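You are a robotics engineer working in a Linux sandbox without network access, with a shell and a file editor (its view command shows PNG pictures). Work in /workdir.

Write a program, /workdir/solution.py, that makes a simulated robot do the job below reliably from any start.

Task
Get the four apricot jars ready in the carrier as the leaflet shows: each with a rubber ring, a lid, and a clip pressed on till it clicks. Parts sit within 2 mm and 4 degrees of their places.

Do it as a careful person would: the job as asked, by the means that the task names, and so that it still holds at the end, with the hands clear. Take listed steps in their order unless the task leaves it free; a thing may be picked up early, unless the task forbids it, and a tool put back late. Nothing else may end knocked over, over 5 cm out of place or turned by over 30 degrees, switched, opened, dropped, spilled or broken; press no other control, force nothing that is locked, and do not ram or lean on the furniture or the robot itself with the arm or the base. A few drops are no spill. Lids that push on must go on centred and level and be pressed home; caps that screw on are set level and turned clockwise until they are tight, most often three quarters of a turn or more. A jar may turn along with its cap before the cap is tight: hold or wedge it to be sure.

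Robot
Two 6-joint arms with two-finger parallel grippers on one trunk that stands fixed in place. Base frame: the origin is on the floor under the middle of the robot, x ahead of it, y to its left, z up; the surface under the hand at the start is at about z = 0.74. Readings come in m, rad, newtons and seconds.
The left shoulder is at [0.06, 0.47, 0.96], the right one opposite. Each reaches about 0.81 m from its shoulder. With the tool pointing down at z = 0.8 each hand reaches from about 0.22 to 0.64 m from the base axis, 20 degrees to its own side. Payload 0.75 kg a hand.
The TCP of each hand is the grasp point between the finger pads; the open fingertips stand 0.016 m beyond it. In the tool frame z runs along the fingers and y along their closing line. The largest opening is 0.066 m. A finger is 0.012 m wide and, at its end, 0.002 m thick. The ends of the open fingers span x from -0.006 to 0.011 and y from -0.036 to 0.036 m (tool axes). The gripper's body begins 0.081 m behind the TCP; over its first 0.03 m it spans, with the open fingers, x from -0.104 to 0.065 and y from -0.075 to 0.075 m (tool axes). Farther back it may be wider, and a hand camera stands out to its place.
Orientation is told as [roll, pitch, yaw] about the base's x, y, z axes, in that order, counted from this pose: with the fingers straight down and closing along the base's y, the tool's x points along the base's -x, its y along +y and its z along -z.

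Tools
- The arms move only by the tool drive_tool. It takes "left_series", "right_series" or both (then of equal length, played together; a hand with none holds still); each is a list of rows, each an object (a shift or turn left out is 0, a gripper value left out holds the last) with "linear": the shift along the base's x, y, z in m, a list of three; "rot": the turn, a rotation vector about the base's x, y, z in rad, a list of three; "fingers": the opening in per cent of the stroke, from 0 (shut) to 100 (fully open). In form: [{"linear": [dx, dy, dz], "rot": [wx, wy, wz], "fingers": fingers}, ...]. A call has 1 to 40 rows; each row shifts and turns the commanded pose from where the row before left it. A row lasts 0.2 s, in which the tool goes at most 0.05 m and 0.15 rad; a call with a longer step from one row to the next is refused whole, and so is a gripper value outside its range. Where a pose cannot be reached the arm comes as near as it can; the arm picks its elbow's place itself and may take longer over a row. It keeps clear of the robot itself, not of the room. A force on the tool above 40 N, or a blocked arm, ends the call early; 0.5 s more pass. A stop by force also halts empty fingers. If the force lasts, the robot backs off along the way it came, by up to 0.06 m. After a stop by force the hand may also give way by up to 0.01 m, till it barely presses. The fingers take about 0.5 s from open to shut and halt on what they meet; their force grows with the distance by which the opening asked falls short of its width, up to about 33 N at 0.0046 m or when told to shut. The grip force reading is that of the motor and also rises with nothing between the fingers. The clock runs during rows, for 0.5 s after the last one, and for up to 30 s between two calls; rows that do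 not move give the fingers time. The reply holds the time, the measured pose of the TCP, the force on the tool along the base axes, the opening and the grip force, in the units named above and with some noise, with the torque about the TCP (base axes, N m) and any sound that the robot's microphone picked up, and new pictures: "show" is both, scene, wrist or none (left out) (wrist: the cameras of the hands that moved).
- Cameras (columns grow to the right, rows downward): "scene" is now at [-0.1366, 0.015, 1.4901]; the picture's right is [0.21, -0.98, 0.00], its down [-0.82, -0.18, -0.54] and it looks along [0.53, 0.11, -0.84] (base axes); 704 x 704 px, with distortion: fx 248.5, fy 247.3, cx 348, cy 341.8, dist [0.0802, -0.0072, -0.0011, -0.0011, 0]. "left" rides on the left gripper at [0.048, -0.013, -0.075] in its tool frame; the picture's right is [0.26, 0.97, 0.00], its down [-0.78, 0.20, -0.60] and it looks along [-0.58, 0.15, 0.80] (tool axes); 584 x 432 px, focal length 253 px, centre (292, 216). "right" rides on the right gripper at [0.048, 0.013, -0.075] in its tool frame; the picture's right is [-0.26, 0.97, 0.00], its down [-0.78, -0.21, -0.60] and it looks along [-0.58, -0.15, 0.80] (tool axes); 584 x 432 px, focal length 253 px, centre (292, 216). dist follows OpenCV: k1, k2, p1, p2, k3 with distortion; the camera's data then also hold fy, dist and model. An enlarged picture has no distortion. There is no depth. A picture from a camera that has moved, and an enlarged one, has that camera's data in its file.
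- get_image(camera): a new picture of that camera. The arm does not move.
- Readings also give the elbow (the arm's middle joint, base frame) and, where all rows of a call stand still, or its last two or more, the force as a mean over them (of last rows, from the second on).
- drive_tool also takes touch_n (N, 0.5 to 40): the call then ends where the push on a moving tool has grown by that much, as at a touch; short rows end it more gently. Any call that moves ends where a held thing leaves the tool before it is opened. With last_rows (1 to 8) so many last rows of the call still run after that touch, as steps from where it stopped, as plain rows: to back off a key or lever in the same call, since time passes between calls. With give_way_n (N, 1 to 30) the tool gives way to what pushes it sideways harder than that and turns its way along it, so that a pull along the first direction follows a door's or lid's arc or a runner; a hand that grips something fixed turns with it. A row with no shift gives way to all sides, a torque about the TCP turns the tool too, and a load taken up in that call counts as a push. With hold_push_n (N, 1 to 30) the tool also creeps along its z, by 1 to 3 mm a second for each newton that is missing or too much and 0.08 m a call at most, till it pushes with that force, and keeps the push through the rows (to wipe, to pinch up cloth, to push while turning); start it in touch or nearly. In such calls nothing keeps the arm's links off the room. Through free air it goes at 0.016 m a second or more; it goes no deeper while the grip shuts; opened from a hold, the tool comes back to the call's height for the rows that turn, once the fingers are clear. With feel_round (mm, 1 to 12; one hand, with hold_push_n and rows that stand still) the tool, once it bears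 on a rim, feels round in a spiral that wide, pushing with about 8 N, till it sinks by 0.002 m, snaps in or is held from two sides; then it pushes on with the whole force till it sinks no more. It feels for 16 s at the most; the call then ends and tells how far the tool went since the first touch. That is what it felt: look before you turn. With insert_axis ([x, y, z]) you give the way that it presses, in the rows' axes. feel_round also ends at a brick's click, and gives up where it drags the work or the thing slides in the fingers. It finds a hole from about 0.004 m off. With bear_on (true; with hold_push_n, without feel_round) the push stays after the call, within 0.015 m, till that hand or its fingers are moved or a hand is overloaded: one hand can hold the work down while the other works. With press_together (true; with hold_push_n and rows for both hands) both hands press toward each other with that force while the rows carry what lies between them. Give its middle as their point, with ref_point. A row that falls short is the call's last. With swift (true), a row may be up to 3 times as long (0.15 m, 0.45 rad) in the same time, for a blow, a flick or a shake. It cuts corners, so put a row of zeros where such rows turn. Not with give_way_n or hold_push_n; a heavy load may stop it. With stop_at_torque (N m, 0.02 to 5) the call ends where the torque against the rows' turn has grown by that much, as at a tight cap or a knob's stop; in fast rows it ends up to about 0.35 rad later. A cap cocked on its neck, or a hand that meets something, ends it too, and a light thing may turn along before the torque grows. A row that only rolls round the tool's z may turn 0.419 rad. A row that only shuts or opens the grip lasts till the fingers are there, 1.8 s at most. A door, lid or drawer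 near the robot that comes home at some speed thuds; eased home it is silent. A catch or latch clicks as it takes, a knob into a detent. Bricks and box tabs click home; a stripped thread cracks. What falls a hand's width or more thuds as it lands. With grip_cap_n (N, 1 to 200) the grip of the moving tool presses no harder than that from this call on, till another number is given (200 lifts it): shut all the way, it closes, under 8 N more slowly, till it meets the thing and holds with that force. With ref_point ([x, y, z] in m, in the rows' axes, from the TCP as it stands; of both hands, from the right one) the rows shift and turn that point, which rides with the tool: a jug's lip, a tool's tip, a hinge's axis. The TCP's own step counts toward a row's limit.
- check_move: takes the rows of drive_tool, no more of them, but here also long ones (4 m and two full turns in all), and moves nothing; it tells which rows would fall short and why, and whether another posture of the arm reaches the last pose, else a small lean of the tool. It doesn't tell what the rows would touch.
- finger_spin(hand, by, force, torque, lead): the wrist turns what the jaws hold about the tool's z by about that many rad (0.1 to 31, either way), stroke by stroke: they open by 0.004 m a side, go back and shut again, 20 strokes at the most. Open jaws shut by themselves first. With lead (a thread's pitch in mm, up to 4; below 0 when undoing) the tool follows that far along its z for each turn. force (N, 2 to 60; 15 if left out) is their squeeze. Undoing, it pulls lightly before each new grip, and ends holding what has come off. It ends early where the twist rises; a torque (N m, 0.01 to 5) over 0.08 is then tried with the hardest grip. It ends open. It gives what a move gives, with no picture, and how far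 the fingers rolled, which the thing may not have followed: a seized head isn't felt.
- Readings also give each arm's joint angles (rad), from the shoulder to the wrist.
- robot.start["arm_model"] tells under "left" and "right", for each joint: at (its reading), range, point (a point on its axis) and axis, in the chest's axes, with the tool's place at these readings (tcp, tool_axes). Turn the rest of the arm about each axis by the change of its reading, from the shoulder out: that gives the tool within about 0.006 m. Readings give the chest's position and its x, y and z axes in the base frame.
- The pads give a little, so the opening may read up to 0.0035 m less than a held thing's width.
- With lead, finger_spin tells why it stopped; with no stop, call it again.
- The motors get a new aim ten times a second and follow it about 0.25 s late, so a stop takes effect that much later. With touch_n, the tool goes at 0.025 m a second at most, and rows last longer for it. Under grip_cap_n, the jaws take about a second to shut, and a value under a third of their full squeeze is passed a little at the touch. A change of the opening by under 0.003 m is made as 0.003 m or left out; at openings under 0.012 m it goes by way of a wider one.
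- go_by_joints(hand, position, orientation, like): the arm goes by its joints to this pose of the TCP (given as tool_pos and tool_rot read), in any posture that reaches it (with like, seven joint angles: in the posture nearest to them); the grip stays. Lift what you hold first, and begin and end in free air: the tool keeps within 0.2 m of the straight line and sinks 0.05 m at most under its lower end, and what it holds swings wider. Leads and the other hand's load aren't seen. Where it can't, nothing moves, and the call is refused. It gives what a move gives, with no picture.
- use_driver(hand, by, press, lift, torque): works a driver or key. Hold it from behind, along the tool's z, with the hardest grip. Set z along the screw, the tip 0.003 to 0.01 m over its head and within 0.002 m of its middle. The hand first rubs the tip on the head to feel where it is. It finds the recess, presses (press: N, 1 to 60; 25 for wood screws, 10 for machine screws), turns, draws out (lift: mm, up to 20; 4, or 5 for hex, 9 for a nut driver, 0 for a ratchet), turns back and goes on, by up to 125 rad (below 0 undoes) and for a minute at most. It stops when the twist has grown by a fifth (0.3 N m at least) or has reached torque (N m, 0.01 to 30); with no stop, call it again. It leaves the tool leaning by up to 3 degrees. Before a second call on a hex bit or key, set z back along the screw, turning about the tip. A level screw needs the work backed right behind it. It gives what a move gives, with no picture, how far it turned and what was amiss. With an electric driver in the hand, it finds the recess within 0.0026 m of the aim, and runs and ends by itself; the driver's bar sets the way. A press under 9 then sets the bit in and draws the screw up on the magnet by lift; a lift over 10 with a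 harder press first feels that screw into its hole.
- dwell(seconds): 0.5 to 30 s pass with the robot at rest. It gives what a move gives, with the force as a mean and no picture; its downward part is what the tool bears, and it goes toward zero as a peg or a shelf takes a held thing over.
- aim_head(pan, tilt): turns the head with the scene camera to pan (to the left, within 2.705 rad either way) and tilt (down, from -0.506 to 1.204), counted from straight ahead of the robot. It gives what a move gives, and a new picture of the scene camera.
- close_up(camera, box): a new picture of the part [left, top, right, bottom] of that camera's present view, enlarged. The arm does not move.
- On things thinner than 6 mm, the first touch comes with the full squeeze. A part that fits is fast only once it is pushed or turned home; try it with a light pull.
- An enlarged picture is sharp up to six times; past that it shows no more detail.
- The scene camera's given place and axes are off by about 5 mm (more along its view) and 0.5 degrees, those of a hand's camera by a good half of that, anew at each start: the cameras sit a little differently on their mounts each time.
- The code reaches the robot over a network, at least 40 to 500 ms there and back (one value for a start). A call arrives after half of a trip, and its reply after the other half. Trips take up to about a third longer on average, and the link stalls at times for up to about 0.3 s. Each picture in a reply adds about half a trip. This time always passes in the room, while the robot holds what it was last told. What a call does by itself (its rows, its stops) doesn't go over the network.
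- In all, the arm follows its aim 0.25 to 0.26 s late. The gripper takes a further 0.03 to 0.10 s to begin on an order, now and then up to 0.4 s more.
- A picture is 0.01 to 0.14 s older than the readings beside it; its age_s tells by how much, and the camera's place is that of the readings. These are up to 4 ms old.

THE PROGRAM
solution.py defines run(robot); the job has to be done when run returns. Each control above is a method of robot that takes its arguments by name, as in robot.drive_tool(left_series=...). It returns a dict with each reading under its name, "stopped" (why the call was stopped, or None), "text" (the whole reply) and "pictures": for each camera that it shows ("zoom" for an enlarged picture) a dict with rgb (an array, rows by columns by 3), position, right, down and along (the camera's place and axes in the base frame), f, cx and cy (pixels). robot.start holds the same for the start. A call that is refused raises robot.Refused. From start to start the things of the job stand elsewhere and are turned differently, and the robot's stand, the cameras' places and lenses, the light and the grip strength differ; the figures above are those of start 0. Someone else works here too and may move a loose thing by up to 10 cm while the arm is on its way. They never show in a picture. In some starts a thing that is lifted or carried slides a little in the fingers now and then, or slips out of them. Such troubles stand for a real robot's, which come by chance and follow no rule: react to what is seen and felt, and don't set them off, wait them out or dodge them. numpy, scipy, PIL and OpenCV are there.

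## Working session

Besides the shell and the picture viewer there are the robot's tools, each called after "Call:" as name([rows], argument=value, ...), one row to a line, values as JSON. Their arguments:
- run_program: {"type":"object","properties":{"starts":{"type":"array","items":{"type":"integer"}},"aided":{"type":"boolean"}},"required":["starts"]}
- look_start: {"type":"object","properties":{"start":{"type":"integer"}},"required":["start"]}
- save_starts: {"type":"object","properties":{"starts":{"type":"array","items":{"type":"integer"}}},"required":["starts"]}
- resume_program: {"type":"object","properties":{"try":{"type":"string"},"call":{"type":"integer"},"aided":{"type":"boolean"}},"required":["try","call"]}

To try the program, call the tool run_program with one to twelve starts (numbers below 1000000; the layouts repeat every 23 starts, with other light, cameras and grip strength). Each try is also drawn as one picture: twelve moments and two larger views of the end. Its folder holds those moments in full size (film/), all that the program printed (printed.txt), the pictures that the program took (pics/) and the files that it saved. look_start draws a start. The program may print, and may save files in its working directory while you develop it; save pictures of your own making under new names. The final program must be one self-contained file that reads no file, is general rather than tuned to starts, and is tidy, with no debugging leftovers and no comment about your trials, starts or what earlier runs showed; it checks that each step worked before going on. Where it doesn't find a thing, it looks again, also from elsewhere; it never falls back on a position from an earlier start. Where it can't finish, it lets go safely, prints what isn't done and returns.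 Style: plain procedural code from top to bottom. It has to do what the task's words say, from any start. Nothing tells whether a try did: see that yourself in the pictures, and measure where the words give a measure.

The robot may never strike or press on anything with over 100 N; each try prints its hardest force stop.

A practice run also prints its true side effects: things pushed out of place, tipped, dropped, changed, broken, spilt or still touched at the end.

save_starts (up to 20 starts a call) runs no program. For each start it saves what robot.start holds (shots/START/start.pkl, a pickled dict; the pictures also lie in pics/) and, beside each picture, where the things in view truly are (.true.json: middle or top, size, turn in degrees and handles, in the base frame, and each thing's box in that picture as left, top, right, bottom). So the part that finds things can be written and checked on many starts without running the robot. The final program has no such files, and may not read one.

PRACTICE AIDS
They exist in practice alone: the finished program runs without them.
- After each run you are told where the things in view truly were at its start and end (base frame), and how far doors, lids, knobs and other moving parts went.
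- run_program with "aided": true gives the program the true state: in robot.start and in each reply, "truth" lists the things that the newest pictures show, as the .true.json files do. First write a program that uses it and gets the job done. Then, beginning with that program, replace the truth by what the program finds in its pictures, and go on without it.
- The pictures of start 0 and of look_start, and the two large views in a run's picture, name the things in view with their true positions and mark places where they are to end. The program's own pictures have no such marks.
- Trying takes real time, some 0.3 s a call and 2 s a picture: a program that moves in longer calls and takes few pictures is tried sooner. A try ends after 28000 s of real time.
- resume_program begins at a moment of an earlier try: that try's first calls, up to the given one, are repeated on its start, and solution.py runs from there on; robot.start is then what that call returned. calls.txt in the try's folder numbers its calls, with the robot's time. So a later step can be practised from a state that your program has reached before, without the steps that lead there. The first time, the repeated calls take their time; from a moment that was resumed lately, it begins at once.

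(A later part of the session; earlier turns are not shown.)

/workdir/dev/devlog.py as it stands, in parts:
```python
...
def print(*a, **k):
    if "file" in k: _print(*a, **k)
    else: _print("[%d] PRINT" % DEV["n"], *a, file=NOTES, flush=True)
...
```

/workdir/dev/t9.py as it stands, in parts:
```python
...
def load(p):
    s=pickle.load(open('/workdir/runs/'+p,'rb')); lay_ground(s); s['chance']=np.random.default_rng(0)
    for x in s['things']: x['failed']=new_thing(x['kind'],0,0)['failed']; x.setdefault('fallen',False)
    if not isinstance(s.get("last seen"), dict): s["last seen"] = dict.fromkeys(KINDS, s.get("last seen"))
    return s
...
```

View /workdir/runs/048_start120/film.png

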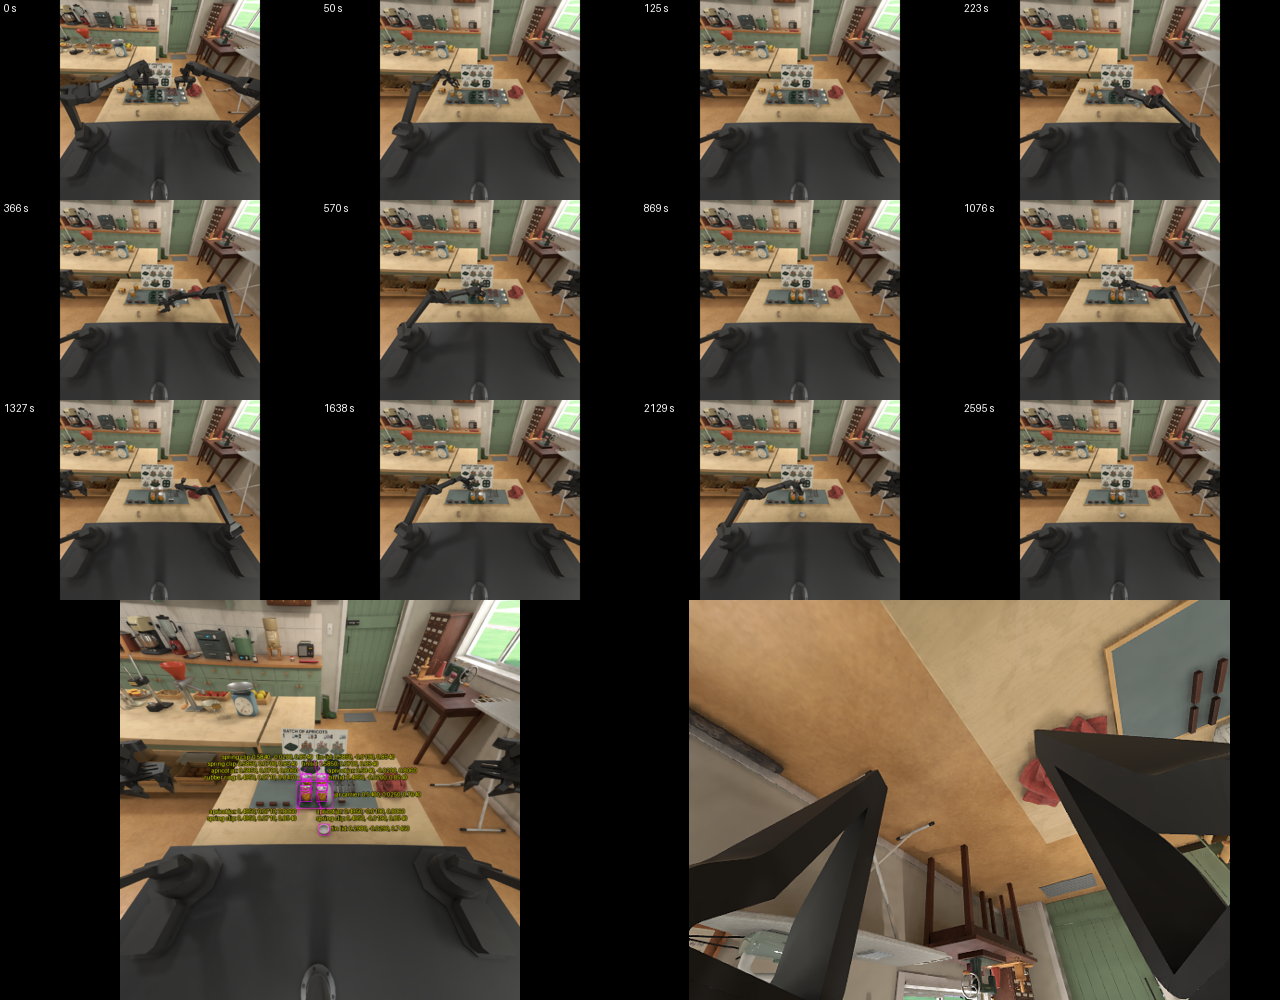

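```bash
cd /workdir && cat src/f_scene.py; cat runs/048_start127/pics/007_zoom.json | head -c 900
```

```text
# ---------------------------------------------------------------- the relief: how high things stand over the table

RELIEF_CORNER, RELIEF_SIZE = np.array([0.1, -0.8]), np.array([600, 1070])
PLATFORM_EDGE = np.array([0.19, 0, 0.92])
MARGINS = (0.0015, 0.0045, 0.012, 0.027)
NEAR, WIDE = 2, 3


def cells_of(points):
    cells = ((points[..., :2] - RELIEF_CORNER) / CELL).astype(np.int32).clip(0, RELIEF_SIZE - 1)
    return cells[..., 0], cells[..., 1]


def heaped(heights, bodies):
    for points in bodies:
        np.maximum.at(heights, cells_of(points), points[:, 2].astype(np.float32))
    return heights


def table_height(s):
    return s["board"][2, 3] + TABLE


def body_of(thing):
    return carry(thing["pose"], KINDS[thing["kind"]]["body"])


def centre_of(thing):
    return carry(thing["pose"], KINDS[thing["kind"]]["centre"])[0]


def relief_of(s, without=None, floor=0.0):
    """The heights of all but one thing, widened by each of the margins."""
    heights = heaped(np.maximum(s["ground"], floor), [body_of(thing) for thing in s["things"] if thing is not without])
    discs = [cv2.getStructuringElement(cv2.MORPH_ELLIPSE, (2 * round(margin / CELL) + 1,) * 2) for margin in MARGINS]
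    return np.stack([cv2.dilate(heights, disc) for disc in discs], -1)


def clearance(relief, poses, points):
    """How far a body stays above the relief at each pose, for each of the margins."""
    parts = np.array_split(poses, 1 + len(poses) * len(points) // 100000)
    bodies = (carry(part, points) for part in parts)
    return np.vstack([(body[..., 2:] - relief[cells_of(body)]).min(1) for body in bodies])


def rested(s, thing, eye):
    """The thing's pose, slid along the line of sight until it rests on the ground."""
    way = unit(centre_of(thing) - eye)
    poses = shift(*np.outer(way, np.arange(-0.04, 0.0401, 0.001))) @ thing["pose"]
    free = clearance(s["ground"][..., None], poses, KINDS[thing["kind"]]["body"][::5])[:, 0] > -0.001
    return poses[np.flatnonzero(free)[-1]] if free.any() and not free[-1] else thing["pose"]


# ---------------------------------------------------------------- finding the board and what stands around it

TABLE_GUESS = 0.74
SURVEYED = np.array([[x, y, z] for x, z in ((-0.29, 0), (0.30, 0.06)) for y in (-0.52, 0.60)])


def plan_view(view, height):
    """A view laid flat at a height: the logarithms of red, green and blue, and the place of each relief cell."""
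    places = np.stack(grid(*[low + (np.arange(0, size, 2) + 1) * CELL for low, size in zip(RELIEF_CORNER, RELIEF_SIZE)],
                           [height]), -1).reshape(*RELIEF_SIZE // 2, 3)
    return *cv2.split(np.log(sample(view["image"], project(view, places)) + 5)), places


def turn_head(s, point):
    way = point - s["scene"]["pose"][:3, 3]
    picture = command(s, "aim_head", pan=float(np.arctan2(way[1], way[0])),
                      tilt=float(np.arctan2(-way[2], np.hypot(*way[:2]))))["pictures"]["scene"]
    s["scene"] = new_view(picture, stated_pose(picture))


def carrier_guess(s):
    """The middle of the dark green patch of the carrier's size that lies within the arms' reach."""
    red, green, blue, places = plan_view(s["scene"], TABLE_GUESS + 0.02)
    greenness = cv2.blur(np.clip(green - 0.75 * red - 0.25 * blue, 0, 0.4), (60, 60))
    greenness *= (np.abs(places[..., :2] - [0.52, 0]) < [0.28, 0.5]).all(-1)
    return places[np.unravel_index(greenness.argmax(), greenness.shape)] * [1, 1, 0] + (TABLE_GUESS - TABLE) * Z


def search_level(view, shape, pose, steps, cell):
    """The best of a grid of level shifts and turns of a pose."""
    x, y, yaw = grid(*[np.arange(-count, count + 1) * step for step, count in steps])
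    poses = shift(*(pose[:3, 3] + np.c_[x, y, 0 * x]).T) @ spin(2, yaw) @ shift(*-pose[:3, 3]) @ pose
    return poses[score_poses(view, outline_in(view, shape, pose, 200), poses, cell).argmax()]


def find_board(s):
    """Finds the board, and corrects the scene camera so that the board lies level in it."""
    for aim in ([0.55, 0, TABLE_GUESS], [0.55, 0.25, TABLE_GUESS], [0.55, -0.25, TABLE_GUESS]):
        turn_head(s, np.array(aim))
        board = shift(*carrier_guess(s))
        wide = scene_view(s, around(board[:3, 3], 0.44))
        board = search_level(wide, board_shape, board, [(0.007, 7), (0.007, 7), (2 * DEG, 8)], 4)
        board = search_level(wide, board_shape, board, [(0.002, 5), (0.002, 5), (0.5 * DEG, 5)], 2)
        spread = [0.01] * 3 + [0.02] * 3
        board = fit_pose([wide], board_shape, board, spread, (5, 4, 3, 2))[0]
        sharp = stitched_view(s, carry(board, SURVEYED))
        board, _, share, _ = fit_pose([sharp], board_shape, board, spread, (4, 3, 2, 1.5, 1.5))
        if share > 0.4:
            s["board"] = s["carrier"] = shift(*board[:3, 3]) @ spin(2, np.arctan2(board[1, 0], board[0, 0]))
            s["scene"]["pose"] = wide["pose"] = s["board"] @ inv(board) @ s["scene"]["pose"]
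            s["leaflet"], s["cloth"] = find_leaflet(s, wide), find_cloth(s)
            s["last seen"] = dict.fromkeys(KINDS, s["board"][:3, 3])
            return lay_ground(s)
    raise Mishap("the carrier is not found")


def find_leaflet(s, view):
    """The leaflet that leans behind the board."""
    pose = s["board"] @ shift(MAT_FAR + 0.04, 0, TABLE) @ spin(1, LEAFLET_LEAN)
    pose = search_level(view, leaflet_shape, pose, [(0.006, 6), (0.006, 25), (2 * DEG, 3)], 3)
    return fit_pose([view], leaflet_shape, pose, [0.01, 0.01, 0.0005, 0.002, 0.02, 0.05], (4, 3, 2, 1.5))[0]


def find_cloth(s):
    """Points on a heap over each large red patch on the table."""
    red, green, blue, places = plan_view(s["scene"], table_height(s))
    patch = ((red - green) - (green - blue) > 0.35).astype(np.uint8)
    patch = cv2.morphologyEx(cv2.morphologyEx(patch, cv2.MORPH_OPEN, np.ones((7, 7))), cv2.MORPH_CLOSE, np.ones((5, 5)))
    places[..., 2] += np.minimum(0.008 + 2.5 * CELL * cv2.distanceTransform(patch, cv2.DIST_L2, 3), 0.08)
    return places[patch > 0]


def lay_ground(s):
    table = np.full(RELIEF_SIZE, table_height(s), np.float32)
    table[:cells_of(PLATFORM_EDGE)[0]] = PLATFORM_EDGE[2]
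    s["ground"] = heaped(table, [carry(s["board"], board_body()), carry(s["carrier"], carrier_body()),
                                 carry(s["leaflet"], leaflet_body()), s["cloth"]])


# ---------------------------------------------------------------- finding the parts

LEAST_ACROSS = 0.33


def ways_to_lie(kind, height, fallen):
    """Stacks of poses about a part's centre, each with that centre's height when the part rests at a height.

    A part that has fallen may also lean on something, or lie on top of it.
    """
    model = KINDS[kind]
    ways = [(lies, height) for lies in model["lies"]]
    if fallen:
        ways += [(lies, height + over) for lies in model["lies"] for over in (0.015, 0.03)]
        ways += [(turns(24) @ spin(0, lean * DEG), height + 0.004) for lean in model["leans"]]
    ways = [(lies @ shift(*-model["centre"]), floor) for lies, floor in ways]
    return [(lies, floor - carry(lies[0], model["body"])[:, 2].min()) for lies, floor in ways]


def busy_tiles(maps, corners, side):
    """The first cells of the square tiles between some corners in and around which the maps show edges."""
    busy, before, after = maps.max(0) > 1.5 * UNSEEN_SCORE, side // 4, side * 5 // 4
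    tiles = zip(*grid(*[range(int(low), int(high), side) for low, high in zip(corners.min(0), corners.max(0))]))
    return [np.array([x, y]) for x, y in tiles
            if busy[max(0, y - before):y + after, max(0, x - before):x + after].sum() > 0.7 * side]


def sweep(view, kind, height, region, cell, fallen):
    """Slides a kind of part, in all the ways it may lie, over a region of a view; gives the likely poses."""
    shape, found = KINDS[kind]["shape"], []
    mixes, side = mixes_of(shape(Z)), max(8, round(0.09 * view["f"] / cell))
    pad = side + round(0.07 * pixels_per_metre(view, region.mean(0)) / cell)
    maps = np.where(view["hidden"][cell // 2::cell, cell // 2::cell], UNSEEN_SCORE, edge_maps(view, mixes, cell))
    tiles = busy_tiles(maps, np.clip(project(view, region), 0, view["size"]) / cell, side)
    maps = np.pad(maps, ((0, 0), (pad, pad), (pad, pad)), constant_values=UNSEEN_SCORE)
    windows = np.lib.stride_tricks.sliding_window_view(maps, (side, side), (1, 2))
    for lies, lift in ways_to_lie(kind, height, fallen):
        for tile in tiles:
            scores = []
            for pose in shift(*point_at(view, (tile + side // 2 + 0.5) * cell, lift)) @ lies:
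                layer, *places = map_places(view, outline_in(view, shape, pose, 60), pose, mixes, cell)
                row, column = [np.clip(at + pad - side // 2, 0, n - 1) for at, n in zip(places, windows.shape[1:])]
                scores.append(windows[layer, row, column].sum(0, np.float32) / (255 * len(layer)))
            best, which = np.max(scores, 0), np.argmax(scores, 0)
            for row, column in np.argwhere((best >= cv2.dilate(best, np.ones((7, 7)))) & (best > 0.36)):
                place = point_at(view, (tile + [column, row] + 0.5) * cell, lift)
                found.append((best[row, column], shift(*place) @ lies[which[row, column]]))
    found.sort(key=lambda item: -item[0])
    return [pose for _, pose in found[:2000] if coarse_merits(view, kind, pose, cell)[1] > LEAST_ACROSS]


def merit(view, kind, pose):
    """How clearly a view shows a part at a pose (0 to 1)."""
    view = cropped(view, carry(pose, KINDS[kind]["centre"])[0], KINDS[kind]["size"])
    outline = outline_in(view, KINDS[kind]["shape"], pose)
    _, _, offsets, shown = match_edges(view, outline, pose, 1.5)
    share = ((np.abs(offsets) < 0.9).sum() + UNSEEN_SCORE / 255 * (len(outline) - shown)) / len(outline)
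    return (share + score_poses(view, outline, pose[None], 1)[0]) / 2


def coarse_merits(view, kind, pose, cell):
    """How well a part's edges lie on the picture's: all of them, and those that run across the most.

    The second number tells a part from a straight line, such as a rail or the board's border.
    """
    outline = outline_in(view, KINDS[kind]["shape"], pose, 90)
    doubled = np.exp(2j * trace(view, outline, pose)[1])
    across = outline[(doubled / unit(doubled.sum(keepdims=True))).real < 0.2]
    return [score_poses(view, edges, pose[None], cell)[0] if 8 * len(edges) > len(outline) else 0
            for edges in (outline, across)]


def refined(view, kind, pose, slack=1.0, turn=0.08):
    """The pose nearby that suits the view best. A round part keeps its turn about its own axis."""
    model = KINDS[kind]
    pivot = carry(pose, model["centre"])[0]
    view = cropped(view, pivot, model["size"] + 0.01 * slack)
    cell = max(2, round(0.0015 * slack * pixels_per_metre(view, pivot)))
    spread = slack * np.array([0.002] * 3 + [turn] * 3)
    found = search_pose(view, model["shape"], pose, pivot, spread, sorted({cell, (cell + 1) // 2, 2, 1})[::-1])
    found = fit_pose([view], model["shape"], found, 2 * spread, (2, 1.5, 1.5))[0]
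    back = inv(found) @ pose
    return found if kind == "clip" else found @ spin(2, np.arctan2(back[1, 0] - back[0, 1], back[0, 0] + back[1, 1]))


def new_thing(kind, pose, fallen):
    return {"kind": kind, "pose": pose, "fallen": fallen, "pocket": None, "clicked": False,
            "failed": np.zeros((len(HANDS), len(GRIPS[kind]), len(SPINS[kind])))}


def overlap(thing, other):
    way = centre_of(thing) - centre_of(other)
    return np.hypot(*way[:2]) < (0.02 if thing["kind"] == "clip" else 0.045) and abs(way[2]) < 0.04


def buried(heights, thing):
    """Whether much of a thing would lie inside what stands that high."""
    points = body_of(thing)
    return (points[:, 2] < heights[cells_of(points)] - 0.03).mean() > 0.3


def surveyed(s, point):
    place = carry(inv(s["board"]), point)[0, :2]
    return (place > SURVEYED[0, :2]).all() and (place < SURVEYED[-1, :2] - [0, 0.035]).all()


def of_kind(s, kind):
    return [thing for thing in s["things"] if thing["kind"] == kind]


def discover(s, view, kind, region, cell, fallen=False):
    """Adds the missing parts of a kind that a view shows, the clearest first. The leaflet's drawings do not count."""
    jars = heaped(np.zeros(RELIEF_SIZE, np.float32), [body_of(jar) for jar in of_kind(s, "jar")])
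    plain = hiding(view, [carry(s["leaflet"], LEAFLET_CORNERS)], 0.004)
    guesses = sweep(plain, kind, s["board"][2, 3], region, cell, fallen)
    guesses, tried = [pose for pose in guesses if surveyed(s, pose[:3, 3])][:600], []
    while len(of_kind(s, kind)) < len(POCKETS):
        rest = hiding(plain, [body_of(thing)[::9] for thing in of_kind(s, kind)])
        guesses.sort(key=lambda pose: -coarse_merits(rest, kind, pose, cell)[0])
        tried += [new_thing(kind, refined(view, kind, pose), fallen) for pose in guesses[:16]]
        taken = of_kind(s, kind) + [mirage for mirage in s["mirages"] if mirage["kind"] == kind]
        guesses = guesses[16:]
        tried = [thing for thing in tried if not (buried(jars, thing) or any(overlap(thing, other) for other in taken))
                 and coarse_merits(view, kind, thing["pose"], 1)[1] > LEAST_ACROSS]
        merits = [merit(screened(s, view, thing), kind, thing["pose"]) for thing in tried]
        if max(merits, default=0) < KINDS[kind]["least merit"]:
            break
        thing = tried.pop(np.argmax(merits))
        thing["pose"] = rested(s, thing, view["pose"][:3, 3])
        s["things"].append(thing)
        note("found", kind, where(s, thing), round(max(merits), 2), quiet=not s["tries"])


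def stands_before(jar, subject, eye):
    """Whether an eye is on a jar's side of the plane that parts it from a subject. Its own parts do not count."""
    point, eye = carry(inv(jar["pose"]), np.array([centre_of(subject), eye]))
    outward = point - np.clip(point[2], 0, JAR_HEIGHT) * Z
    return np.hypot(*(centre_of(jar) - centre_of(subject))[:2]) > 0.02 and (eye - point) @ outward < 0


def screened(s, view, subject=None):
    """The view with the jars that stand before a subject (or before the board) marked as hidden."""
    eye, axis = view["pose"][:3, 3], view["pose"][:3, 2]
    jars = [jar for jar in of_kind(s, "jar") if (centre_of(jar) - eye) @ axis > 0.06]
    return hiding(view, [body_of(jar)[::9] for jar in jars if subject is None or stands_before(jar, subject, eye)])


def followed(view, shape, pose, turn):
    """The pose of a flat thing that may have been pushed aside; the old one if the view does not show it."""
    found, _, share, _ = fit_pose([view], shape, pose, [0.01, 0.01, 1e-5, 1e-5, 1e-5, turn], (3, 2, 1.5))
    if share > 0.42:
        return found
    found = search_level(view, shape, pose, [(0.004, 27), (0.004, 27), (2 * DEG, 6)], 4)
    found, _, share, hits = fit_pose([view], shape, found, [0.01, 0.01, 1e-5, 1e-5, 1e-5, 0.03], (8, 6, 4, 3, 2, 1.5))
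    note("SEARCHED", shape.__name__, share, hits, mm(gap(pose, found)))
    return found if share > 0.55 and hits > 30 else pose


def follow_board(s, view):
    """Takes it into account if the board, or the carrier on it, has been pushed aside."""
    board = followed(view, board_shape, s["board"], 0.03)
    board = board if apart(s["board"], board, 0.1) > 0.0008 else s["board"]
    carrier = followed(view, carrier_shape, board @ inv(s["board"]) @ s["carrier"], 1e-5)
    note("board moved", mm(gap(s["board"], board)), "carrier", mm(gap(s["carrier"], carrier)), quiet=apart(s["carrier"], carrier) < 0.0005)
    for thing in s["things"]:
        step = board @ inv(s["board"]) if thing["pocket"] is None else carrier @ inv(s["carrier"])
        thing["pose"] = step @ thing["pose"]
    s["board"], s["carrier"] = board, carrier
    lay_ground(s)


def stack_on(s, pocket):
    """The parts that sit in a pocket, from the jar up."""
    return [thing for kind in KINDS for thing in of_kind(s, kind) if thing["pocket"] == pocket]


def seated(s, kind, pocket):
    return next((thing for thing in stack_on(s, pocket) if thing["kind"] == kind), None)


def seat_pose(s, kind, pocket):
    """Where a part is to sit: a jar in the middle of its pocket, any other part in the middle of what bears it."""
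    pose = s["carrier"] @ shift(*POCKETS[pocket] + KINDS[kind]["seat"] * Z) @ spin(2, np.pi / 2)
    if kind != "jar":
        pose[:2, 3] = np.mean([seated(s, base, pocket)["pose"][:2, 3] for base in KINDS[kind]["bases"]], 0)
    return pose


def over_pocket(s, thing, pocket):
    return np.hypot(*(centre_of(thing) - seat_pose(s, "jar", pocket)[:3, 3])[:2]) < 0.04


def open_stacks(s):
    """The pockets that hold a jar, and on which no loose part lies."""
    return [pocket for pocket in range(len(POCKETS)) if stack_on(s, pocket)
            and not any(thing["pocket"] is None and over_pocket(s, thing, pocket) for thing in s["things"])]


def shift_stack(s, pocket, step):
    for thing in stack_on(s, pocket):
        thing["pose"] = shift(*step[:2]) @ thing["pose"]


def fit_seated(view, kind, pose):
    """Fits a part that sits level at a known height; gives what fit_pose gives."""
    shape = potted_jar_shape if kind == "jar" else KINDS[kind]["shape"]
    spread = np.array([0.0015, 0.0015, 5e-5, 1e-4, 1e-4, 0.04 if kind == "clip" else 1e-4])
    cell = max(2, round(0.001 * pixels_per_metre(view, pose[:3, 3])))
    found = search_pose(view, shape, pose, pose[:3, 3], spread, (cell, (cell + 1) // 2, 1))
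    return fit_pose([view], shape, found, 2 * spread, (2, 1.5, 1.5), pose)


def review_stack(s, view, pocket):
    """Checks the top part in a pocket and measures it, unless it is a lid, whose gleam misleads from afar.

    The jar shows under a ring, and a clip that has clicked is centred on it.
    """
    jar, top = stack_on(s, pocket)[0], stack_on(s, pocket)[-1]
    view = cropped(screened(s, view, jar), centre_of(jar), 0.08)
    pose = fit_seated(view, top["kind"], seat_pose(s, top["kind"], pocket))[0]
    top["merit"] = merit(view, top["kind"], pose)
    if top["merit"] > top["least merit"] and top["kind"] != "lid":
        if top["kind"] == "ring":
            jar["pose"] = fit_seated(view, "jar", seat_pose(s, "jar", pocket))[0]
        if top["clicked"]:
            shift_stack(s, pocket, pose[:3, 3] - jar["pose"][:3, 3])
        top["pose"] = pose
    note("SEAT", pocket, "%.2f" % top["merit"], seat_note(s, top, pocket), quiet=top["merit"] > top["least merit"] and not fresh(top))


def free_spots(s, view):
    """Places on the table before the board where the view shows nothing, those between the arms first."""
    edges = edge_maps(view, [ANY], 2).max(0)
    spots = [np.array([s["board"][0, 3] - x, y, table_height(s)])
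             for x in (0.18, 0.215) for y in np.arange(-0.28, 0.29, 0.07)]
    patch = np.multiply.outer(np.arange(0, 0.051, 0.002), spokes(100)).reshape(-1, 3)
    bare = [spot for spot in spots if (sample(edges, project(view, spot + patch)[None] / 2) > 100).mean() < 0.005]
    return sorted(bare, key=lambda spot: abs(spot[1]))


def survey(s):
    """Brings the list of things up to date with the scene camera."""
    view = stitched_view(s, carry(s["board"], SURVEYED))
    stacks = [body_of(thing)[::9] for thing in s["things"] if thing["pocket"] is not None]
    follow_board(s, hiding(screened(s, view), stacks))
    for pocket in open_stacks(s):
        review_stack(s, view, pocket)
    s["spots"] = free_spots(s, view)
    carrier = [radius * spokes(16) + pocket + height * Z
               for radius, height in ((0.066, 0), (0.037, POCKET_DEPTH)) for pocket in POCKETS]
    view = hiding(view, [carry(s["carrier"], np.vstack(carrier))], 0.004)
    view = hiding(view, [s["cloth"] * [1, 1, 0] + table_height(s) * Z] * (len(s["cloth"]) > 0), 0.008)
    view = hiding(view, stacks)
    for kind, model in KINDS.items():
        for thing in of_kind(s, kind):
            pose = fit_pose([view], model["shape"], thing["pose"], [0.002] * 3 + [0.05] * 3, (4, 3, 2, 1.5))[0]
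            open_view = screened(s, view, thing)
            covered = sample(open_view["hidden"], project(view, body_of(thing)[None, ::9]), cv2.INTER_NEAREST).mean()
            if thing["pocket"] is None and covered < 0.5 and merit(open_view, kind, pose) < model["least merit"]:
                note("gone", kind, where(s, thing), merit(open_view, kind, pose))
                forget(s, thing)
        if len(of_kind(s, kind)) < len(POCKETS):
            discover(s, view, kind, carry(s["board"], SURVEYED), 2)
        view = hiding(view, [body_of(thing)[::9] for thing in of_kind(s, kind)])


def forget(s, thing):
    s["things"] = [other for other in s["things"] if other is not thing]
    s["last seen"][thing["kind"]] = centre_of(thing)
{"position": [-0.1262, -0.0002, 1.5016], "right": [-0.0032, -1.0, 0.0], "down": [-0.7477, 0.0024, -0.664], "along": [0.664, -0.0021, -0.7477], "f": 774.5, "cx": 429.9, "cy": 327.4, "age_s": 0.098}
```

```bash
cd /workdir && cat src/d_pictures.py; free -m; dmesg 2>/dev/null | tail -5
```

```text
# ---------------------------------------------------------------- pictures and outlines
#
# An outline is an array with a row for each edge point: place (0:3), direction of the edge (3:6), a
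# direction across it (6:9), the mix of colours that grows that way (9: its number in MIXES, negative
# where it falls) and whether the point can be seen (10). A shape gives the outline for an eye's place.

ANY, LIGHTER, WARMER, REDDER, COOLER = range(5)
MIXES = np.array([[0, 0, 0], [1 / 3, 1 / 3, 1 / 3], [0.5, 0, -0.5], [0.5, -0.5, 0], [0, 0.5, 0.5]], np.float32)
DIRECTIONS = 16
UNSEEN_SCORE = 70
CLUTTER = 0.6


def stated_pose(picture):
    pose = shift(*picture["position"])
    pose[:3, :3] = Rotation.from_matrix(np.transpose([picture[k] for k in ("right", "down", "along")])).as_matrix()
    return pose


def new_view(picture, pose):
    rgb = np.asarray(picture["rgb"], np.float32)
    return {"pose": pose, "f": picture["f"], "centre": np.array([picture["cx"], picture["cy"]]),
            "dist": picture.get("dist"), "image": cv2.GaussianBlur(rgb, (0, 0), 0.7), "maps": {},
            "size": np.array(rgb.shape[1::-1]), "hidden": np.zeros(rgb.shape[:2], np.uint8)}


def project(view, points):
    local = (points - view["pose"][:3, 3]) @ view["pose"][:3, :3]
    flat = local[..., :2] / np.maximum(local[..., 2:], 1e-3)
    if view["dist"] is not None:
        r2 = (flat ** 2).sum(-1, keepdims=True)
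        flat = flat * (1 + view["dist"][0] * r2 + view["dist"][1] * r2 ** 2)
    return view["f"] * flat + view["centre"]


def point_at(view, pixel, height):
    """The point at a height that a pixel shows."""
    ray = view["pose"][:3, :3] @ np.r_[(pixel - view["centre"]) / view["f"], 1]
    return view["pose"][:3, 3] + ray * (height - view["pose"][2, 3]) / min(ray[2], -0.05)


def pixels_per_metre(view, point):
    return view["f"] / max(0.02, (point - view["pose"][:3, 3]) @ view["pose"][:3, 2])


def sample(image, pixels, smooth=cv2.INTER_LINEAR):
    """The image at a two-dimensional array of pixel places."""
    return cv2.remap(image, (pixels - 0.5).astype(np.float32), None, smooth, borderMode=cv2.BORDER_REPLICATE)


def hiding(view, bodies, margin=0.001):
    """The view with what some convex bodies cover marked as hidden."""
    hidden = view["hidden"].copy()
    for points in bodies:
        hull = cv2.convexHull(np.clip(project(view, points), -9000, 9000).astype(np.int32))
        cv2.fillConvexPoly(hidden, hull, 1)
        cv2.polylines(hidden, [hull], True, 1, 1 + int(2 * margin * pixels_per_metre(view, points.mean(0))))
    return dict(view, hidden=hidden)


def cropped(view, point, radius):
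    """The part of a wide view that shows what lies within a distance of a point."""
    half = int(1.3 * radius * pixels_per_metre(view, point)) + 10
    if 4 * half > view["size"].max():
        return view
    middle = np.clip(project(view, point), 0, view["size"]).astype(int)
    low, high = np.maximum(middle - half, 0), np.minimum(middle + half, view["size"])
    part = np.s_[low[1]:high[1], low[0]:high[0]]
    return dict(view, image=view["image"][part], hidden=view["hidden"][part], centre=view["centre"] - low,
                size=high - low, maps={})


def edge_rows(points, along, across, mix, seen=True):
    rows = np.empty((len(points), 11))
    rows[:, :3], rows[:, 3:6], rows[:, 6:9], rows[:, 9], rows[:, 10] = points, along, across, mix, seen
    return rows


def line_edge(start, end, across, mix, step, seen=True):
    start, end = np.array(start), np.array(end)
    count = max(2, round(np.linalg.norm(end - start) / step))
    points = start + (np.arange(count)[:, None] + 0.5) / count * (end - start)
    return edge_rows(points, unit(end - start), across, mix, seen)


def spokes(count):
    angle = np.arange(count) * 2 * np.pi / count
    return np.c_[np.cos(angle), np.sin(angle), np.zeros(count)]


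def circle_edge(radius, height, mix, seen=True):
    """A circle about the z axis; the mix grows outward."""
    out = spokes(40)
    return edge_rows(radius * out + np.multiply.outer(height, Z), out[:, [1, 0, 2]] * [-1, 1, 0], out, mix, seen)


def facing(eye, radius):
    """Which points of such a circle lie on the eye's side of its cylinder."""
    return spokes(40) @ eye > radius


def flank_edges(eye, radius, low, high, mix):
    """The two straight sides of a cylinder about the z axis; the mix grows outward."""
    toward, spread = np.arctan2(eye[1], eye[0]), np.arccos(radius / max(radius, np.hypot(*eye[:2])))
    outs = [np.array([np.cos(angle), np.sin(angle), 0]) for angle in (toward - spread, toward + spread)]
    return [line_edge(radius * out + low * Z, radius * out + high * Z, out, mix, 0.003, spread > 0) for out in outs]


def box_edges(centre, half, eye, mix):
    """The silhouette of a box; the mix grows outward."""
    edges, axes = [], np.eye(3)
    for k, a, b in zip(*grid(range(3), (-1, 1), (-1, 1))):
        i, j = (k + 1) % 3, (k + 2) % 3
        middle = centre + a * half[i] * axes[i] + b * half[j] * axes[j]
        reach = (half[k] - 0.002) * axes[k]
        if ((eye - middle)[i] * a > 0) != ((eye - middle)[j] * b > 0):
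            edges.append(line_edge(middle - reach, middle + reach, a * axes[i] + b * axes[j], mix, 0.005))
    return edges


def outline_in(view, shape, pose, most=10000):
    """A shape's outline in its own frame, as the view sees it at a pose."""
    outline = shape((inv(pose) @ view["pose"])[:3, 3])
    outline = outline[outline[:, 10] > 0]
    return outline[np.linspace(0, len(outline) - 1, min(most, len(outline))).astype(int)]


def trace(view, outline, pose):
    """Pixel places of an outline at a pose, and the pixel directions in which its mixes grow."""
    local = inv(view["pose"]) @ pose
    points = carry(local, outline[:, :3])
    flat = points[..., :2] / np.maximum(points[..., 2:], 1e-3)
    along, across = [way[..., :2] - flat * way[..., 2:]
                     for k in (3, 6) for way in [outline[:, k:k + 3] @ np.swapaxes(local[..., :3, :3], -1, -2)]]
    sense = (along[..., 0] * across[..., 1] > along[..., 1] * across[..., 0]) == (outline[:, 9] >= 0)
    return view["f"] * flat + view["centre"], np.arctan2(along[..., 1], along[..., 0]) + np.pi * (sense - 0.5)


def match_edges(view, outline, pose, reach):
    """For each outline point that the view shows, the best picture edge within reach (pixels) across it.

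    Gives the rows that have one, their pixel normals, how far the edges lie along these, and how many rows show.
    """
    at, angle = trace(view, outline, pose)
    pixel = np.clip(at, 0, view["size"] - 1).astype(int)
    inside = ((at > 3) & (at < view["size"] - 3)).all(1)
    index = np.flatnonzero(inside & (view["hidden"][pixel[:, 1], pixel[:, 0]] == 0))
    normal, offsets = np.c_[np.cos(angle), np.sin(angle)][index], np.arange(-reach - 1, reach + 1.01, 0.5)
    if not len(index):
        return index, normal, np.zeros(0), 0
    line = at[index, None] + offsets[:, None] * normal[:, None]
    side = 1.2 * normal[:, None, ::-1] * [-1, 1]
    profile = sum(sample(view["image"], line + k * side, cv2.INTER_CUBIC) for k in (-1, 0, 1)) / 3
    slope = (profile[:, 2:] - profile[:, :-2]) / (profile.mean(1, keepdims=True) + 10)
    mix = np.abs(outline[index, 9:10]).astype(int)
    strength = np.where(mix == ANY, 0.8 * np.sqrt((slope ** 2).mean(2)), (slope * MIXES[mix]).sum(2))
    before, middle, after = strength[:, :-2], strength[:, 1:-1], strength[:, 2:]
    peak = (middle >= before) & (middle > after) & (middle > 0.02)
    score = np.sqrt(np.abs(middle)) * peak * np.exp(-0.5 * (offsets[2:-2] / reach) ** 2)
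    best = np.arange(len(index)), score.argmax(1)
    fine = 0.25 * (before - after)[best] / np.minimum((before - 2 * middle + after)[best], -1e-9)
    good = score[best] > 0
    return index[good], normal[good], (offsets[2:-2][best[1]] + fine)[good], len(index)


def fit_pose(views, shape, pose, spread, reaches, prior=None):
    """Fits a shape's pose to the edges in the views.

    `spread` is how far the pose may be from `prior` (shift and turn, along the outer axes). Gives the
    pose, its information matrix, and the share and the number of edge points that lie on an edge.
    """
    prior = pose if prior is None else prior
    hold = np.diag(1 / np.square(spread))
    for reach in reaches:
        misses, slopes, shown = [], [], 0
        for view in views:
            outline = outline_in(view, shape, pose)
            index, normal, offset, count = match_edges(view, outline, pose, reach)
            points, shown = carry(pose, outline[index, :3]), shown + count
            moves = project(view, points + 1e-5 * np.eye(3)[:, None]) - project(view, points)
            pull = (moves * normal).sum(2).T / 1e-5
            misses.append(-offset)
            slopes.append(np.c_[pull, np.cross(points - pose[:3, 3], pull)])
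        miss, slope, step = np.concatenate(misses), np.vstack(slopes), np.zeros(6)
        for width in np.maximum(0.7, 0.7 * reach * 0.8 ** np.arange(6)):
            weight = 2 / (1 + ((miss + slope @ step) / width) ** 2) ** 2
            information = slope.T @ (weight[:, None] * slope)
            step = -np.linalg.solve(information + hold, slope.T @ (weight * miss) + hold @ gap(prior, pose))
        pose = nudged(pose, step)
    hits = int((np.abs(miss + slope @ step) < 0.9).sum())
    return pose, information, hits / max(shown, 1), hits


def edge_maps(view, mixes, cell):
    """How clear an edge lies near each cell of pixels (0 to 255), for each mix and direction."""
    key = (cell, *mixes)
    if key not in view["maps"]:
        soft = cv2.GaussianBlur(np.log(view["image"] + 10), (0, 0), 0.6)
        maps = []
        for mix in mixes:
            size = angle = 0
            for plane in (cv2.split(soft) if mix == ANY else [soft @ (MIXES[mix] * 1.5)]):
                slope, way = cv2.cartToPolar(*[cv2.Sobel(plane, cv2.CV_32F, *d, scale=1 / 8) for d in ((1, 0), (0, 1))])
                size, angle = np.maximum(size, slope), np.where(slope > size, way, angle)
            strength = np.clip((size - 0.01) * (255 / 0.04), 0, 255).astype(np.uint8)
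            period = DIRECTIONS // 2 if mix == ANY else DIRECTIONS
            sector = (angle * (DIRECTIONS / 2 / np.pi)).astype(np.uint8) % period
            near = [cv2.dilate(strength * (sector == k), np.ones((cell * 2 - 1,) * 2, np.uint8))
                    [cell // 2::cell, cell // 2::cell].copy() for k in range(period)]
            clutter = CLUTTER * np.mean(near, 0) * (mix == ANY)
            maps += [cv2.subtract(np.maximum(near[k % period], near[(k - 1) % period]), clutter.astype(np.uint8))
                     for k in range(DIRECTIONS)]
        view["maps"][key] = np.array(maps)
    return view["maps"][key]


def mixes_of(outline):
    return np.unique(np.abs(outline[:, 9])).astype(int)


def map_places(view, outline, poses, mixes, cell):
    """Where an outline's points fall in the edge maps: layer, row and column."""
    at, angle = trace(view, outline, poses)
    column, row = np.moveaxis(np.floor(at / cell).astype(int), -1, 0)
    sector = np.rint(angle * (DIRECTIONS / 2 / np.pi)).astype(int) % DIRECTIONS
    return DIRECTIONS * np.searchsorted(mixes, np.abs(outline[:, 9])) + sector, row, column


def score_poses(view, outline, poses, cell):
    """How well an outline lies on the picture's edges (0 to 1) at each of many poses."""
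    mixes, scores = mixes_of(outline), []
    maps, hidden = edge_maps(view, mixes, cell), view["hidden"][cell // 2::cell, cell // 2::cell]
    for part in np.array_split(poses, 1 + len(poses) * len(outline) // 30000):
        layer, row, column = map_places(view, outline, part, mixes, cell)
        inside = row.clip(0, maps.shape[1] - 1), column.clip(0, maps.shape[2] - 1)
        seen = (inside[0] == row) & (inside[1] == column) & (hidden[inside] == 0)
        scores.append(np.where(seen, maps[layer, *inside], UNSEEN_SCORE).mean(1) / 255)
    return np.concatenate(scores)


def search_pose(view, shape, pose, pivot, spread, cells, count=500, most=70):
    """The pose nearby that suits the picture best, by ever finer clouds of trial poses that turn about a pivot."""
    outline, chance = outline_in(view, shape, pose, most), np.random.default_rng(0)
    best = np.zeros((1, 6))
    for cell in cells:
        steps = best[chance.integers(len(best), size=count)] + chance.normal(size=(count, 6)) * spread * cell / cells[0]
        steps[:len(best)] = best
        poses = shift(*(pivot + steps[:, :3]).T)
        poses[:, :3, :3] = Rotation.from_rotvec(steps[:, 3:]).as_matrix()
        poses = poses @ shift(*-pivot) @ pose
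        order = np.argsort(-score_poses(view, outline, poses, cell), kind="stable")
        best = steps[order[:12]]
    return poses[order[0]]


def zoom_box(view, points):
    """The part of a view, of the view's own shape, that just holds some points."""
    pixels = project(view, points)
    half = view["size"] / 2 * np.clip((np.ptp(pixels, axis=0) / view["size"]).max(), 1 / 6, 1)
    middle = np.clip((pixels.min(0) + pixels.max(0)) / 2, half, view["size"] - half)
    return np.clip(np.r_[middle - half, middle + half], 0, np.tile(view["size"], 2))


def around(point, radius):
    return point + radius * np.vstack([np.eye(3), -np.eye(3)])


def enlarged(s, camera, box):
    return command(s, "close_up", camera=camera, box=[float(edge) for edge in box])["pictures"]["zoom"]


def scene_view(s, points):
    """An enlarged picture from the scene camera that holds some points."""
    return new_view(enlarged(s, "scene", zoom_box(s["scene"], points)), s["scene"]["pose"])


def stitched_view(s, points):
    """A row of enlarged pictures from the scene camera that holds some points, joined into one view."""
    pixels = np.clip(project(s["scene"], points), 1, s["scene"]["size"] - 1)
    (left, top), (width, side) = pixels.min(0), np.ptp(pixels, axis=0)
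    pictures = [enlarged(s, "scene", (x, top, x + side, top + side))
                for x in np.linspace(left, left + width - side, int(width / (0.97 * side)) + 1)]
    f = pictures[0]["f"]
    firsts = np.array([np.array([-p["cx"], -p["cy"]]) * f / p["f"] for p in pictures])
    lasts = firsts + [np.array(p["rgb"].shape[1::-1]) * f / p["f"] for p in pictures]
    low, high = np.array([firsts[0, 0], firsts[:, 1].max()]) + 2, np.array([lasts[-1, 0], lasts[:, 1].min()]) - 2
    canvas = np.zeros((*(high - low)[::-1].astype(int), 3), np.uint8)
    for picture, first in zip(pictures, firsts):
        scale = f / picture["f"]
        cv2.warpAffine(np.asarray(picture["rgb"], np.uint8), np.c_[scale * np.eye(2), first - low + (scale - 1) / 2],
                       canvas.shape[1::-1], canvas, cv2.INTER_CUBIC, cv2.BORDER_TRANSPARENT)
    return new_view({"rgb": canvas, "f": f, "cx": -low[0], "cy": -low[1]}, s["scene"]["pose"])


def hand_view(s, arm, points=None):
    """A picture from a hand's camera, enlarged to hold some points if they are given."""
    hand = arm["hand"]
    if points is None:
        picture = command(s, "get_image", camera=hand)["pictures"][hand]
    else:
        picture = enlarged(s, hand, zoom_box(dict(arm["lens"], pose=tool_now(arm) @ mount(arm)), points))
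    arm["q"] = solve_joints(hand, stated_pose(picture) @ inv(arm["mount"]))
    view = dict(new_view(picture, tool_now(arm) @ mount(arm)), q=arm["q"], tool=tool_now(arm))
    return hiding(view, [carry(view["tool"], finger) for finger in finger_corners(arm["opening"])])
               total        used        free      shared  buff/cache   available
Mem:            3984         387        3508          13         347        3597
Swap:              0           0           0
```

```bash
cd /workdir && cat dev/t9.py; cat src/c_motion.py; for i in 007 008 009 010 011 012 013; do python3 -c "
import json;from PIL import Image
d=json.load(open('runs/048_start127/pics/${i}_zoom.json'));print(d['f'],d['cx'],d['cy'],Image.open('runs/048_start127/pics/${i}_zoom.png').size)"; done
```

```text
exec(open('/workdir/dev/lib.py').read())
import time
def load(p):
    s=pickle.load(open('/workdir/runs/'+p,'rb')); lay_ground(s); s['chance']=np.random.default_rng(0)
    for x in s['things']: x['failed']=new_thing(x['kind'],0,0)['failed']; x.setdefault('fallen',False)
    if not isinstance(s.get("last seen"), dict): s["last seen"] = dict.fromkeys(KINDS, s.get("last seen"))
    return s
def lean(T): return int(np.degrees(np.arccos(-T[2,2])))
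def tell(s,p):
    if p is None: return 'NONE'
    g=inv(s['board'])@p['goal']
    return '%s grip %d lean %d cost %.1f -> %s tilt %.0f'%(p['arm']['hand'],p['choice'][1],lean(p['tool']),p['cost'],np.round(g[:3,3]*1000),np.degrees(np.arccos(g[2,2])))
class Replay:
    class Refused(Exception): pass
    def __init__(self,run,n):
        P=runpics('/workdir/runs/'+run); self.files=[P[k] for k in sorted(P) if k>n]
    def close_up(self,**kw): return {'pictures':{'zoom':loadpic(self.files.pop(0))}}
def states(run): return sorted(int(f.split('_')[-1][:-4]) for f in glob.glob('/workdir/runs/%s/state_*.pkl'%run))
def replay(run,n):
    s=load('%s/state_%d.pkl'%(run,n)); s['robot']=Replay(run,n); return s

# ---------------------------------------------------------------- motion
#
# The joints give under the arm's weight and stick by friction, so every move aims off for both. What
# is still missed goes into the arm's trim.

SAG = np.array([0, 0.039, 0.027, 0.09, 0.06, 0])
STICK = np.array([0.0024, 0, 0.0055, 0.002, 0.003, 0.002])
STICK_BY_LOAD = np.array([0, 0.03, 0, 0, 0, 0])
STIFFNESS = np.array([75, 270, 210, 45, 110, 10])
LEAST_STEP = np.array([0.0005, 0.0005, 0.001, 0.002, 0.002, 0.004])
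FULL_GRIP, GENTLE_GRIP = 200, 12


class Mishap(Exception):
    """A step did not go as planned."""


def command(s, name, **arguments):
    """Calls the robot and takes its readings over."""
    try:
        reply = getattr(s["robot"], name)(**arguments)
    except s["robot"].Refused as refusal:
        raise Mishap("%s was refused: %s" % (name, refusal))
    take_readings(s, reply)
    s["heard"] += reply.get("heard") or ""
    return reply


def take_readings(s, reply):
    """The joint readings are coarse, so they are sharpened with the reading of the tool's place."""
    for hand in HANDS:
        if hand + "_tool_pos" in reply:
            q = np.delete(reply[hand + "_joint angles"], 2) * JOINT_SIGNS[hand]
            place, slope = jacobian(lambda x: links(hand, x)[1][:3, 3], q)
            miss = np.array(reply[hand + "_tool_pos"]) - place
            s[hand].update(q=q + slope.T @ np.linalg.solve(slope @ slope.T + 0.03 * np.eye(3), miss),
                           opening=reply[hand + "_opening"], force=np.array(reply[hand + "_wrist_force"]))


def tool_now(arm):
    return tool_at(arm, arm["q"])


def resting_aim(arm, q):
    """The aim at which the joints rest at q with no help from friction, and how far friction holds them."""
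    tools = links(arm["hand"], q + np.vstack([np.zeros(6), 1e-5 * np.eye(6)]))[1]
    heights = carry(tools, np.array([[-0.04, 0, -0.11], arm["push_at"]]))[..., 2]
    own, outer = (heights[0] - heights[1:]).T / 1e-5
    return q - SAG * own + arm["push"] * outer / STIFFNESS + arm["trim"], STICK + STICK_BY_LOAD * np.abs(own)


def burden(arm):
    return KINDS[arm["load"]["kind"]]["weight"] if arm["load"] else 0.0


def rows_along(arm, aims, pace):
    """Rows that take the commanded pose through joint aims, on straight lines in joint space.

    A shoulder that is near its limit is only raised slowly.
    """
    rows = []
    for start, end in zip(aims, aims[1:]):
        strained = shoulder_torque(arm["hand"], np.array([start, end]), burden(arm)).max() > SHOULDER_LIMIT - 1
        speed = min(pace, 0.33) if strained and end[1] < start[1] else pace
        count = max(1, int(np.ceil(np.abs(end - start).max() / (0.16 * speed))))
        while True:
            poses = links(arm["hand"], np.linspace(start, end, count + 1))[1]
            steps = np.array([gap(a, b) for a, b in zip(poses, poses[1:])])
            over = max(np.linalg.norm(steps[:, :3], axis=1).max() / (0.045 * speed),
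                       np.linalg.norm(steps[:, 3:], axis=1).max() / (0.145 * min(1, 1.5 * speed)))
            if over <= 1:
                break
            count = int(np.ceil(count * over))
        rows += [{"linear": step[:3].tolist(), "rot": step[3:].tolist()} for step in steps]
    return rows


def regain_aim(s, arm):
    """Makes the commanded pose known, by giving the arm's own place as a goal. Sums of rows drift over time."""
    aim = resting_aim(arm, arm["q"])[0]
    tool = links(arm["hand"], aim)[1]
    command(s, "go_by_joints", hand=arm["hand"], position=tool[:3, 3].tolist(),
            orientation=Rotation.from_matrix((tool @ DOWN)[:3, :3]).as_euler("xyz").tolist(),
            like=np.insert(aim * JOINT_SIGNS[arm["hand"]], 2, 0).tolist())
    arm["aim"] = aim


def drive(s, arm, aims, pace=1.0, fingers=None):
    """Sends joint aims as rows. A stop or a shortfall is a mishap."""
    rows = rows_along(arm, [arm["aim"], *aims], pace)
    if fingers is not None:
        rows[0]["fingers"] = per_cent(fingers)
    for first in range(0, len(rows), 40):
        reply = command(s, "drive_tool", **{arm["hand"] + "_series": rows[first:first + 40]})
        if reply["stopped"] or "out of reach" in reply["text"]:
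            arm.update(aim=arm["q"], push=min(arm["push"], 0))
            regain_aim(s, arm)
            raise Mishap(reply["stopped"] or "the %s arm fell short" % arm["hand"])
    arm["aim"] = aims[-1]


def aims_for(arm, path):
    """The aims that lead through joint readings. Friction is taken up first, so that all joints start together."""
    aims, before, sense = [], arm["q"], np.zeros(6)
    for q in path:
        earlier, sense = sense, np.clip((q - before) / LEAST_STEP, -1, 1)
        for point in [before] * int(sense.any() and np.abs(sense - earlier).max() > 0.9) + [q]:
            rest, stick = resting_aim(arm, point)
            aims.append(rest + stick * sense)
        before = q
    return aims


def move(s, arm, path, pace=1.0, fingers=None):
    """Moves through joint readings. The aim is eased back at the end, so that the arm does not creep."""
    aims = aims_for(arm, path)
    drive(s, arm, aims + [aims[-1], resting_aim(arm, path[-1])[0]], pace, fingers)
    arm["trim"] = np.clip(arm["trim"] + 0.35 * np.clip(path[-1] - arm["q"], -0.01, 0.01), -0.025, 0.025)


def glide(s, arm, tool):
    """Moves the tool slowly to a pose, on a straight line."""
    start = tool_now(arm)
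    way = gap(start, tool)
    count = int(max(np.linalg.norm(way[:3]) / 0.014, np.linalg.norm(way[3:]) / 0.1)) + 1
    move(s, arm, joints_for(arm, np.array([nudged(start, way * k / count) for k in range(1, count + 1)])), 0.4)


def land(s, arm, tool, point, across, upright):
    """Brings the hand down to a pose; True once a point of the tool's frame is near enough to its place.

    Every move ends a little differently, so the hand hops up and comes down again until it has hit the place.
    """
    glide(s, arm, tool)
    over, goal = joints_for(arm, shift(0, 0, [0.004, 0]) @ tool)
    for leeway in np.r_[np.linspace(1, 2.5, 12), 3.5, 5]:
        miss = carry(tool_now(arm), point)[0] - carry(tool, point)[0]
        if np.hypot(*miss[:2]) < leeway * across and abs(miss[2]) < leeway * upright:
            note("landed", "%.1f" % leeway, mm(miss), quiet=leeway < 1.6)
            return True
        if miss[2] > 0.007:
            break
        move(s, arm, [over, over, goal], 0.4)
    note("NOT LANDED", mm(miss), last(arm))
    return False


def relax(s, arm):
    """Stops pressing on, or bearing, what the hand holds."""
    arm["push"] = 0.0
    drive(s, arm, [resting_aim(arm, arm["q"])[0]] * 2, 0.2)


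def per_cent(opening):
    return float(np.clip(100 * opening / STROKE, 0, 100))


def set_fingers(s, arm, opening, force=FULL_GRIP):
    rows = [{"fingers": per_cent(opening)}, {"linear": [0, 0, 0]}]
    command(s, "drive_tool", grip_cap_n=force, **{arm["hand"] + "_series": rows})
774.5 429.9 327.4 (704, 704)
1375.4 1185.4 308.2 (704, 704)
1360.5 579.3 308.5 (704, 704)
1360.5 -38.0 308.5 (704, 704)
1369.8 1181.2 309.2 (704, 704)
1355.6 579.7 309.3 (704, 704)
1354.2 -33.1 309.3 (704, 704)
```

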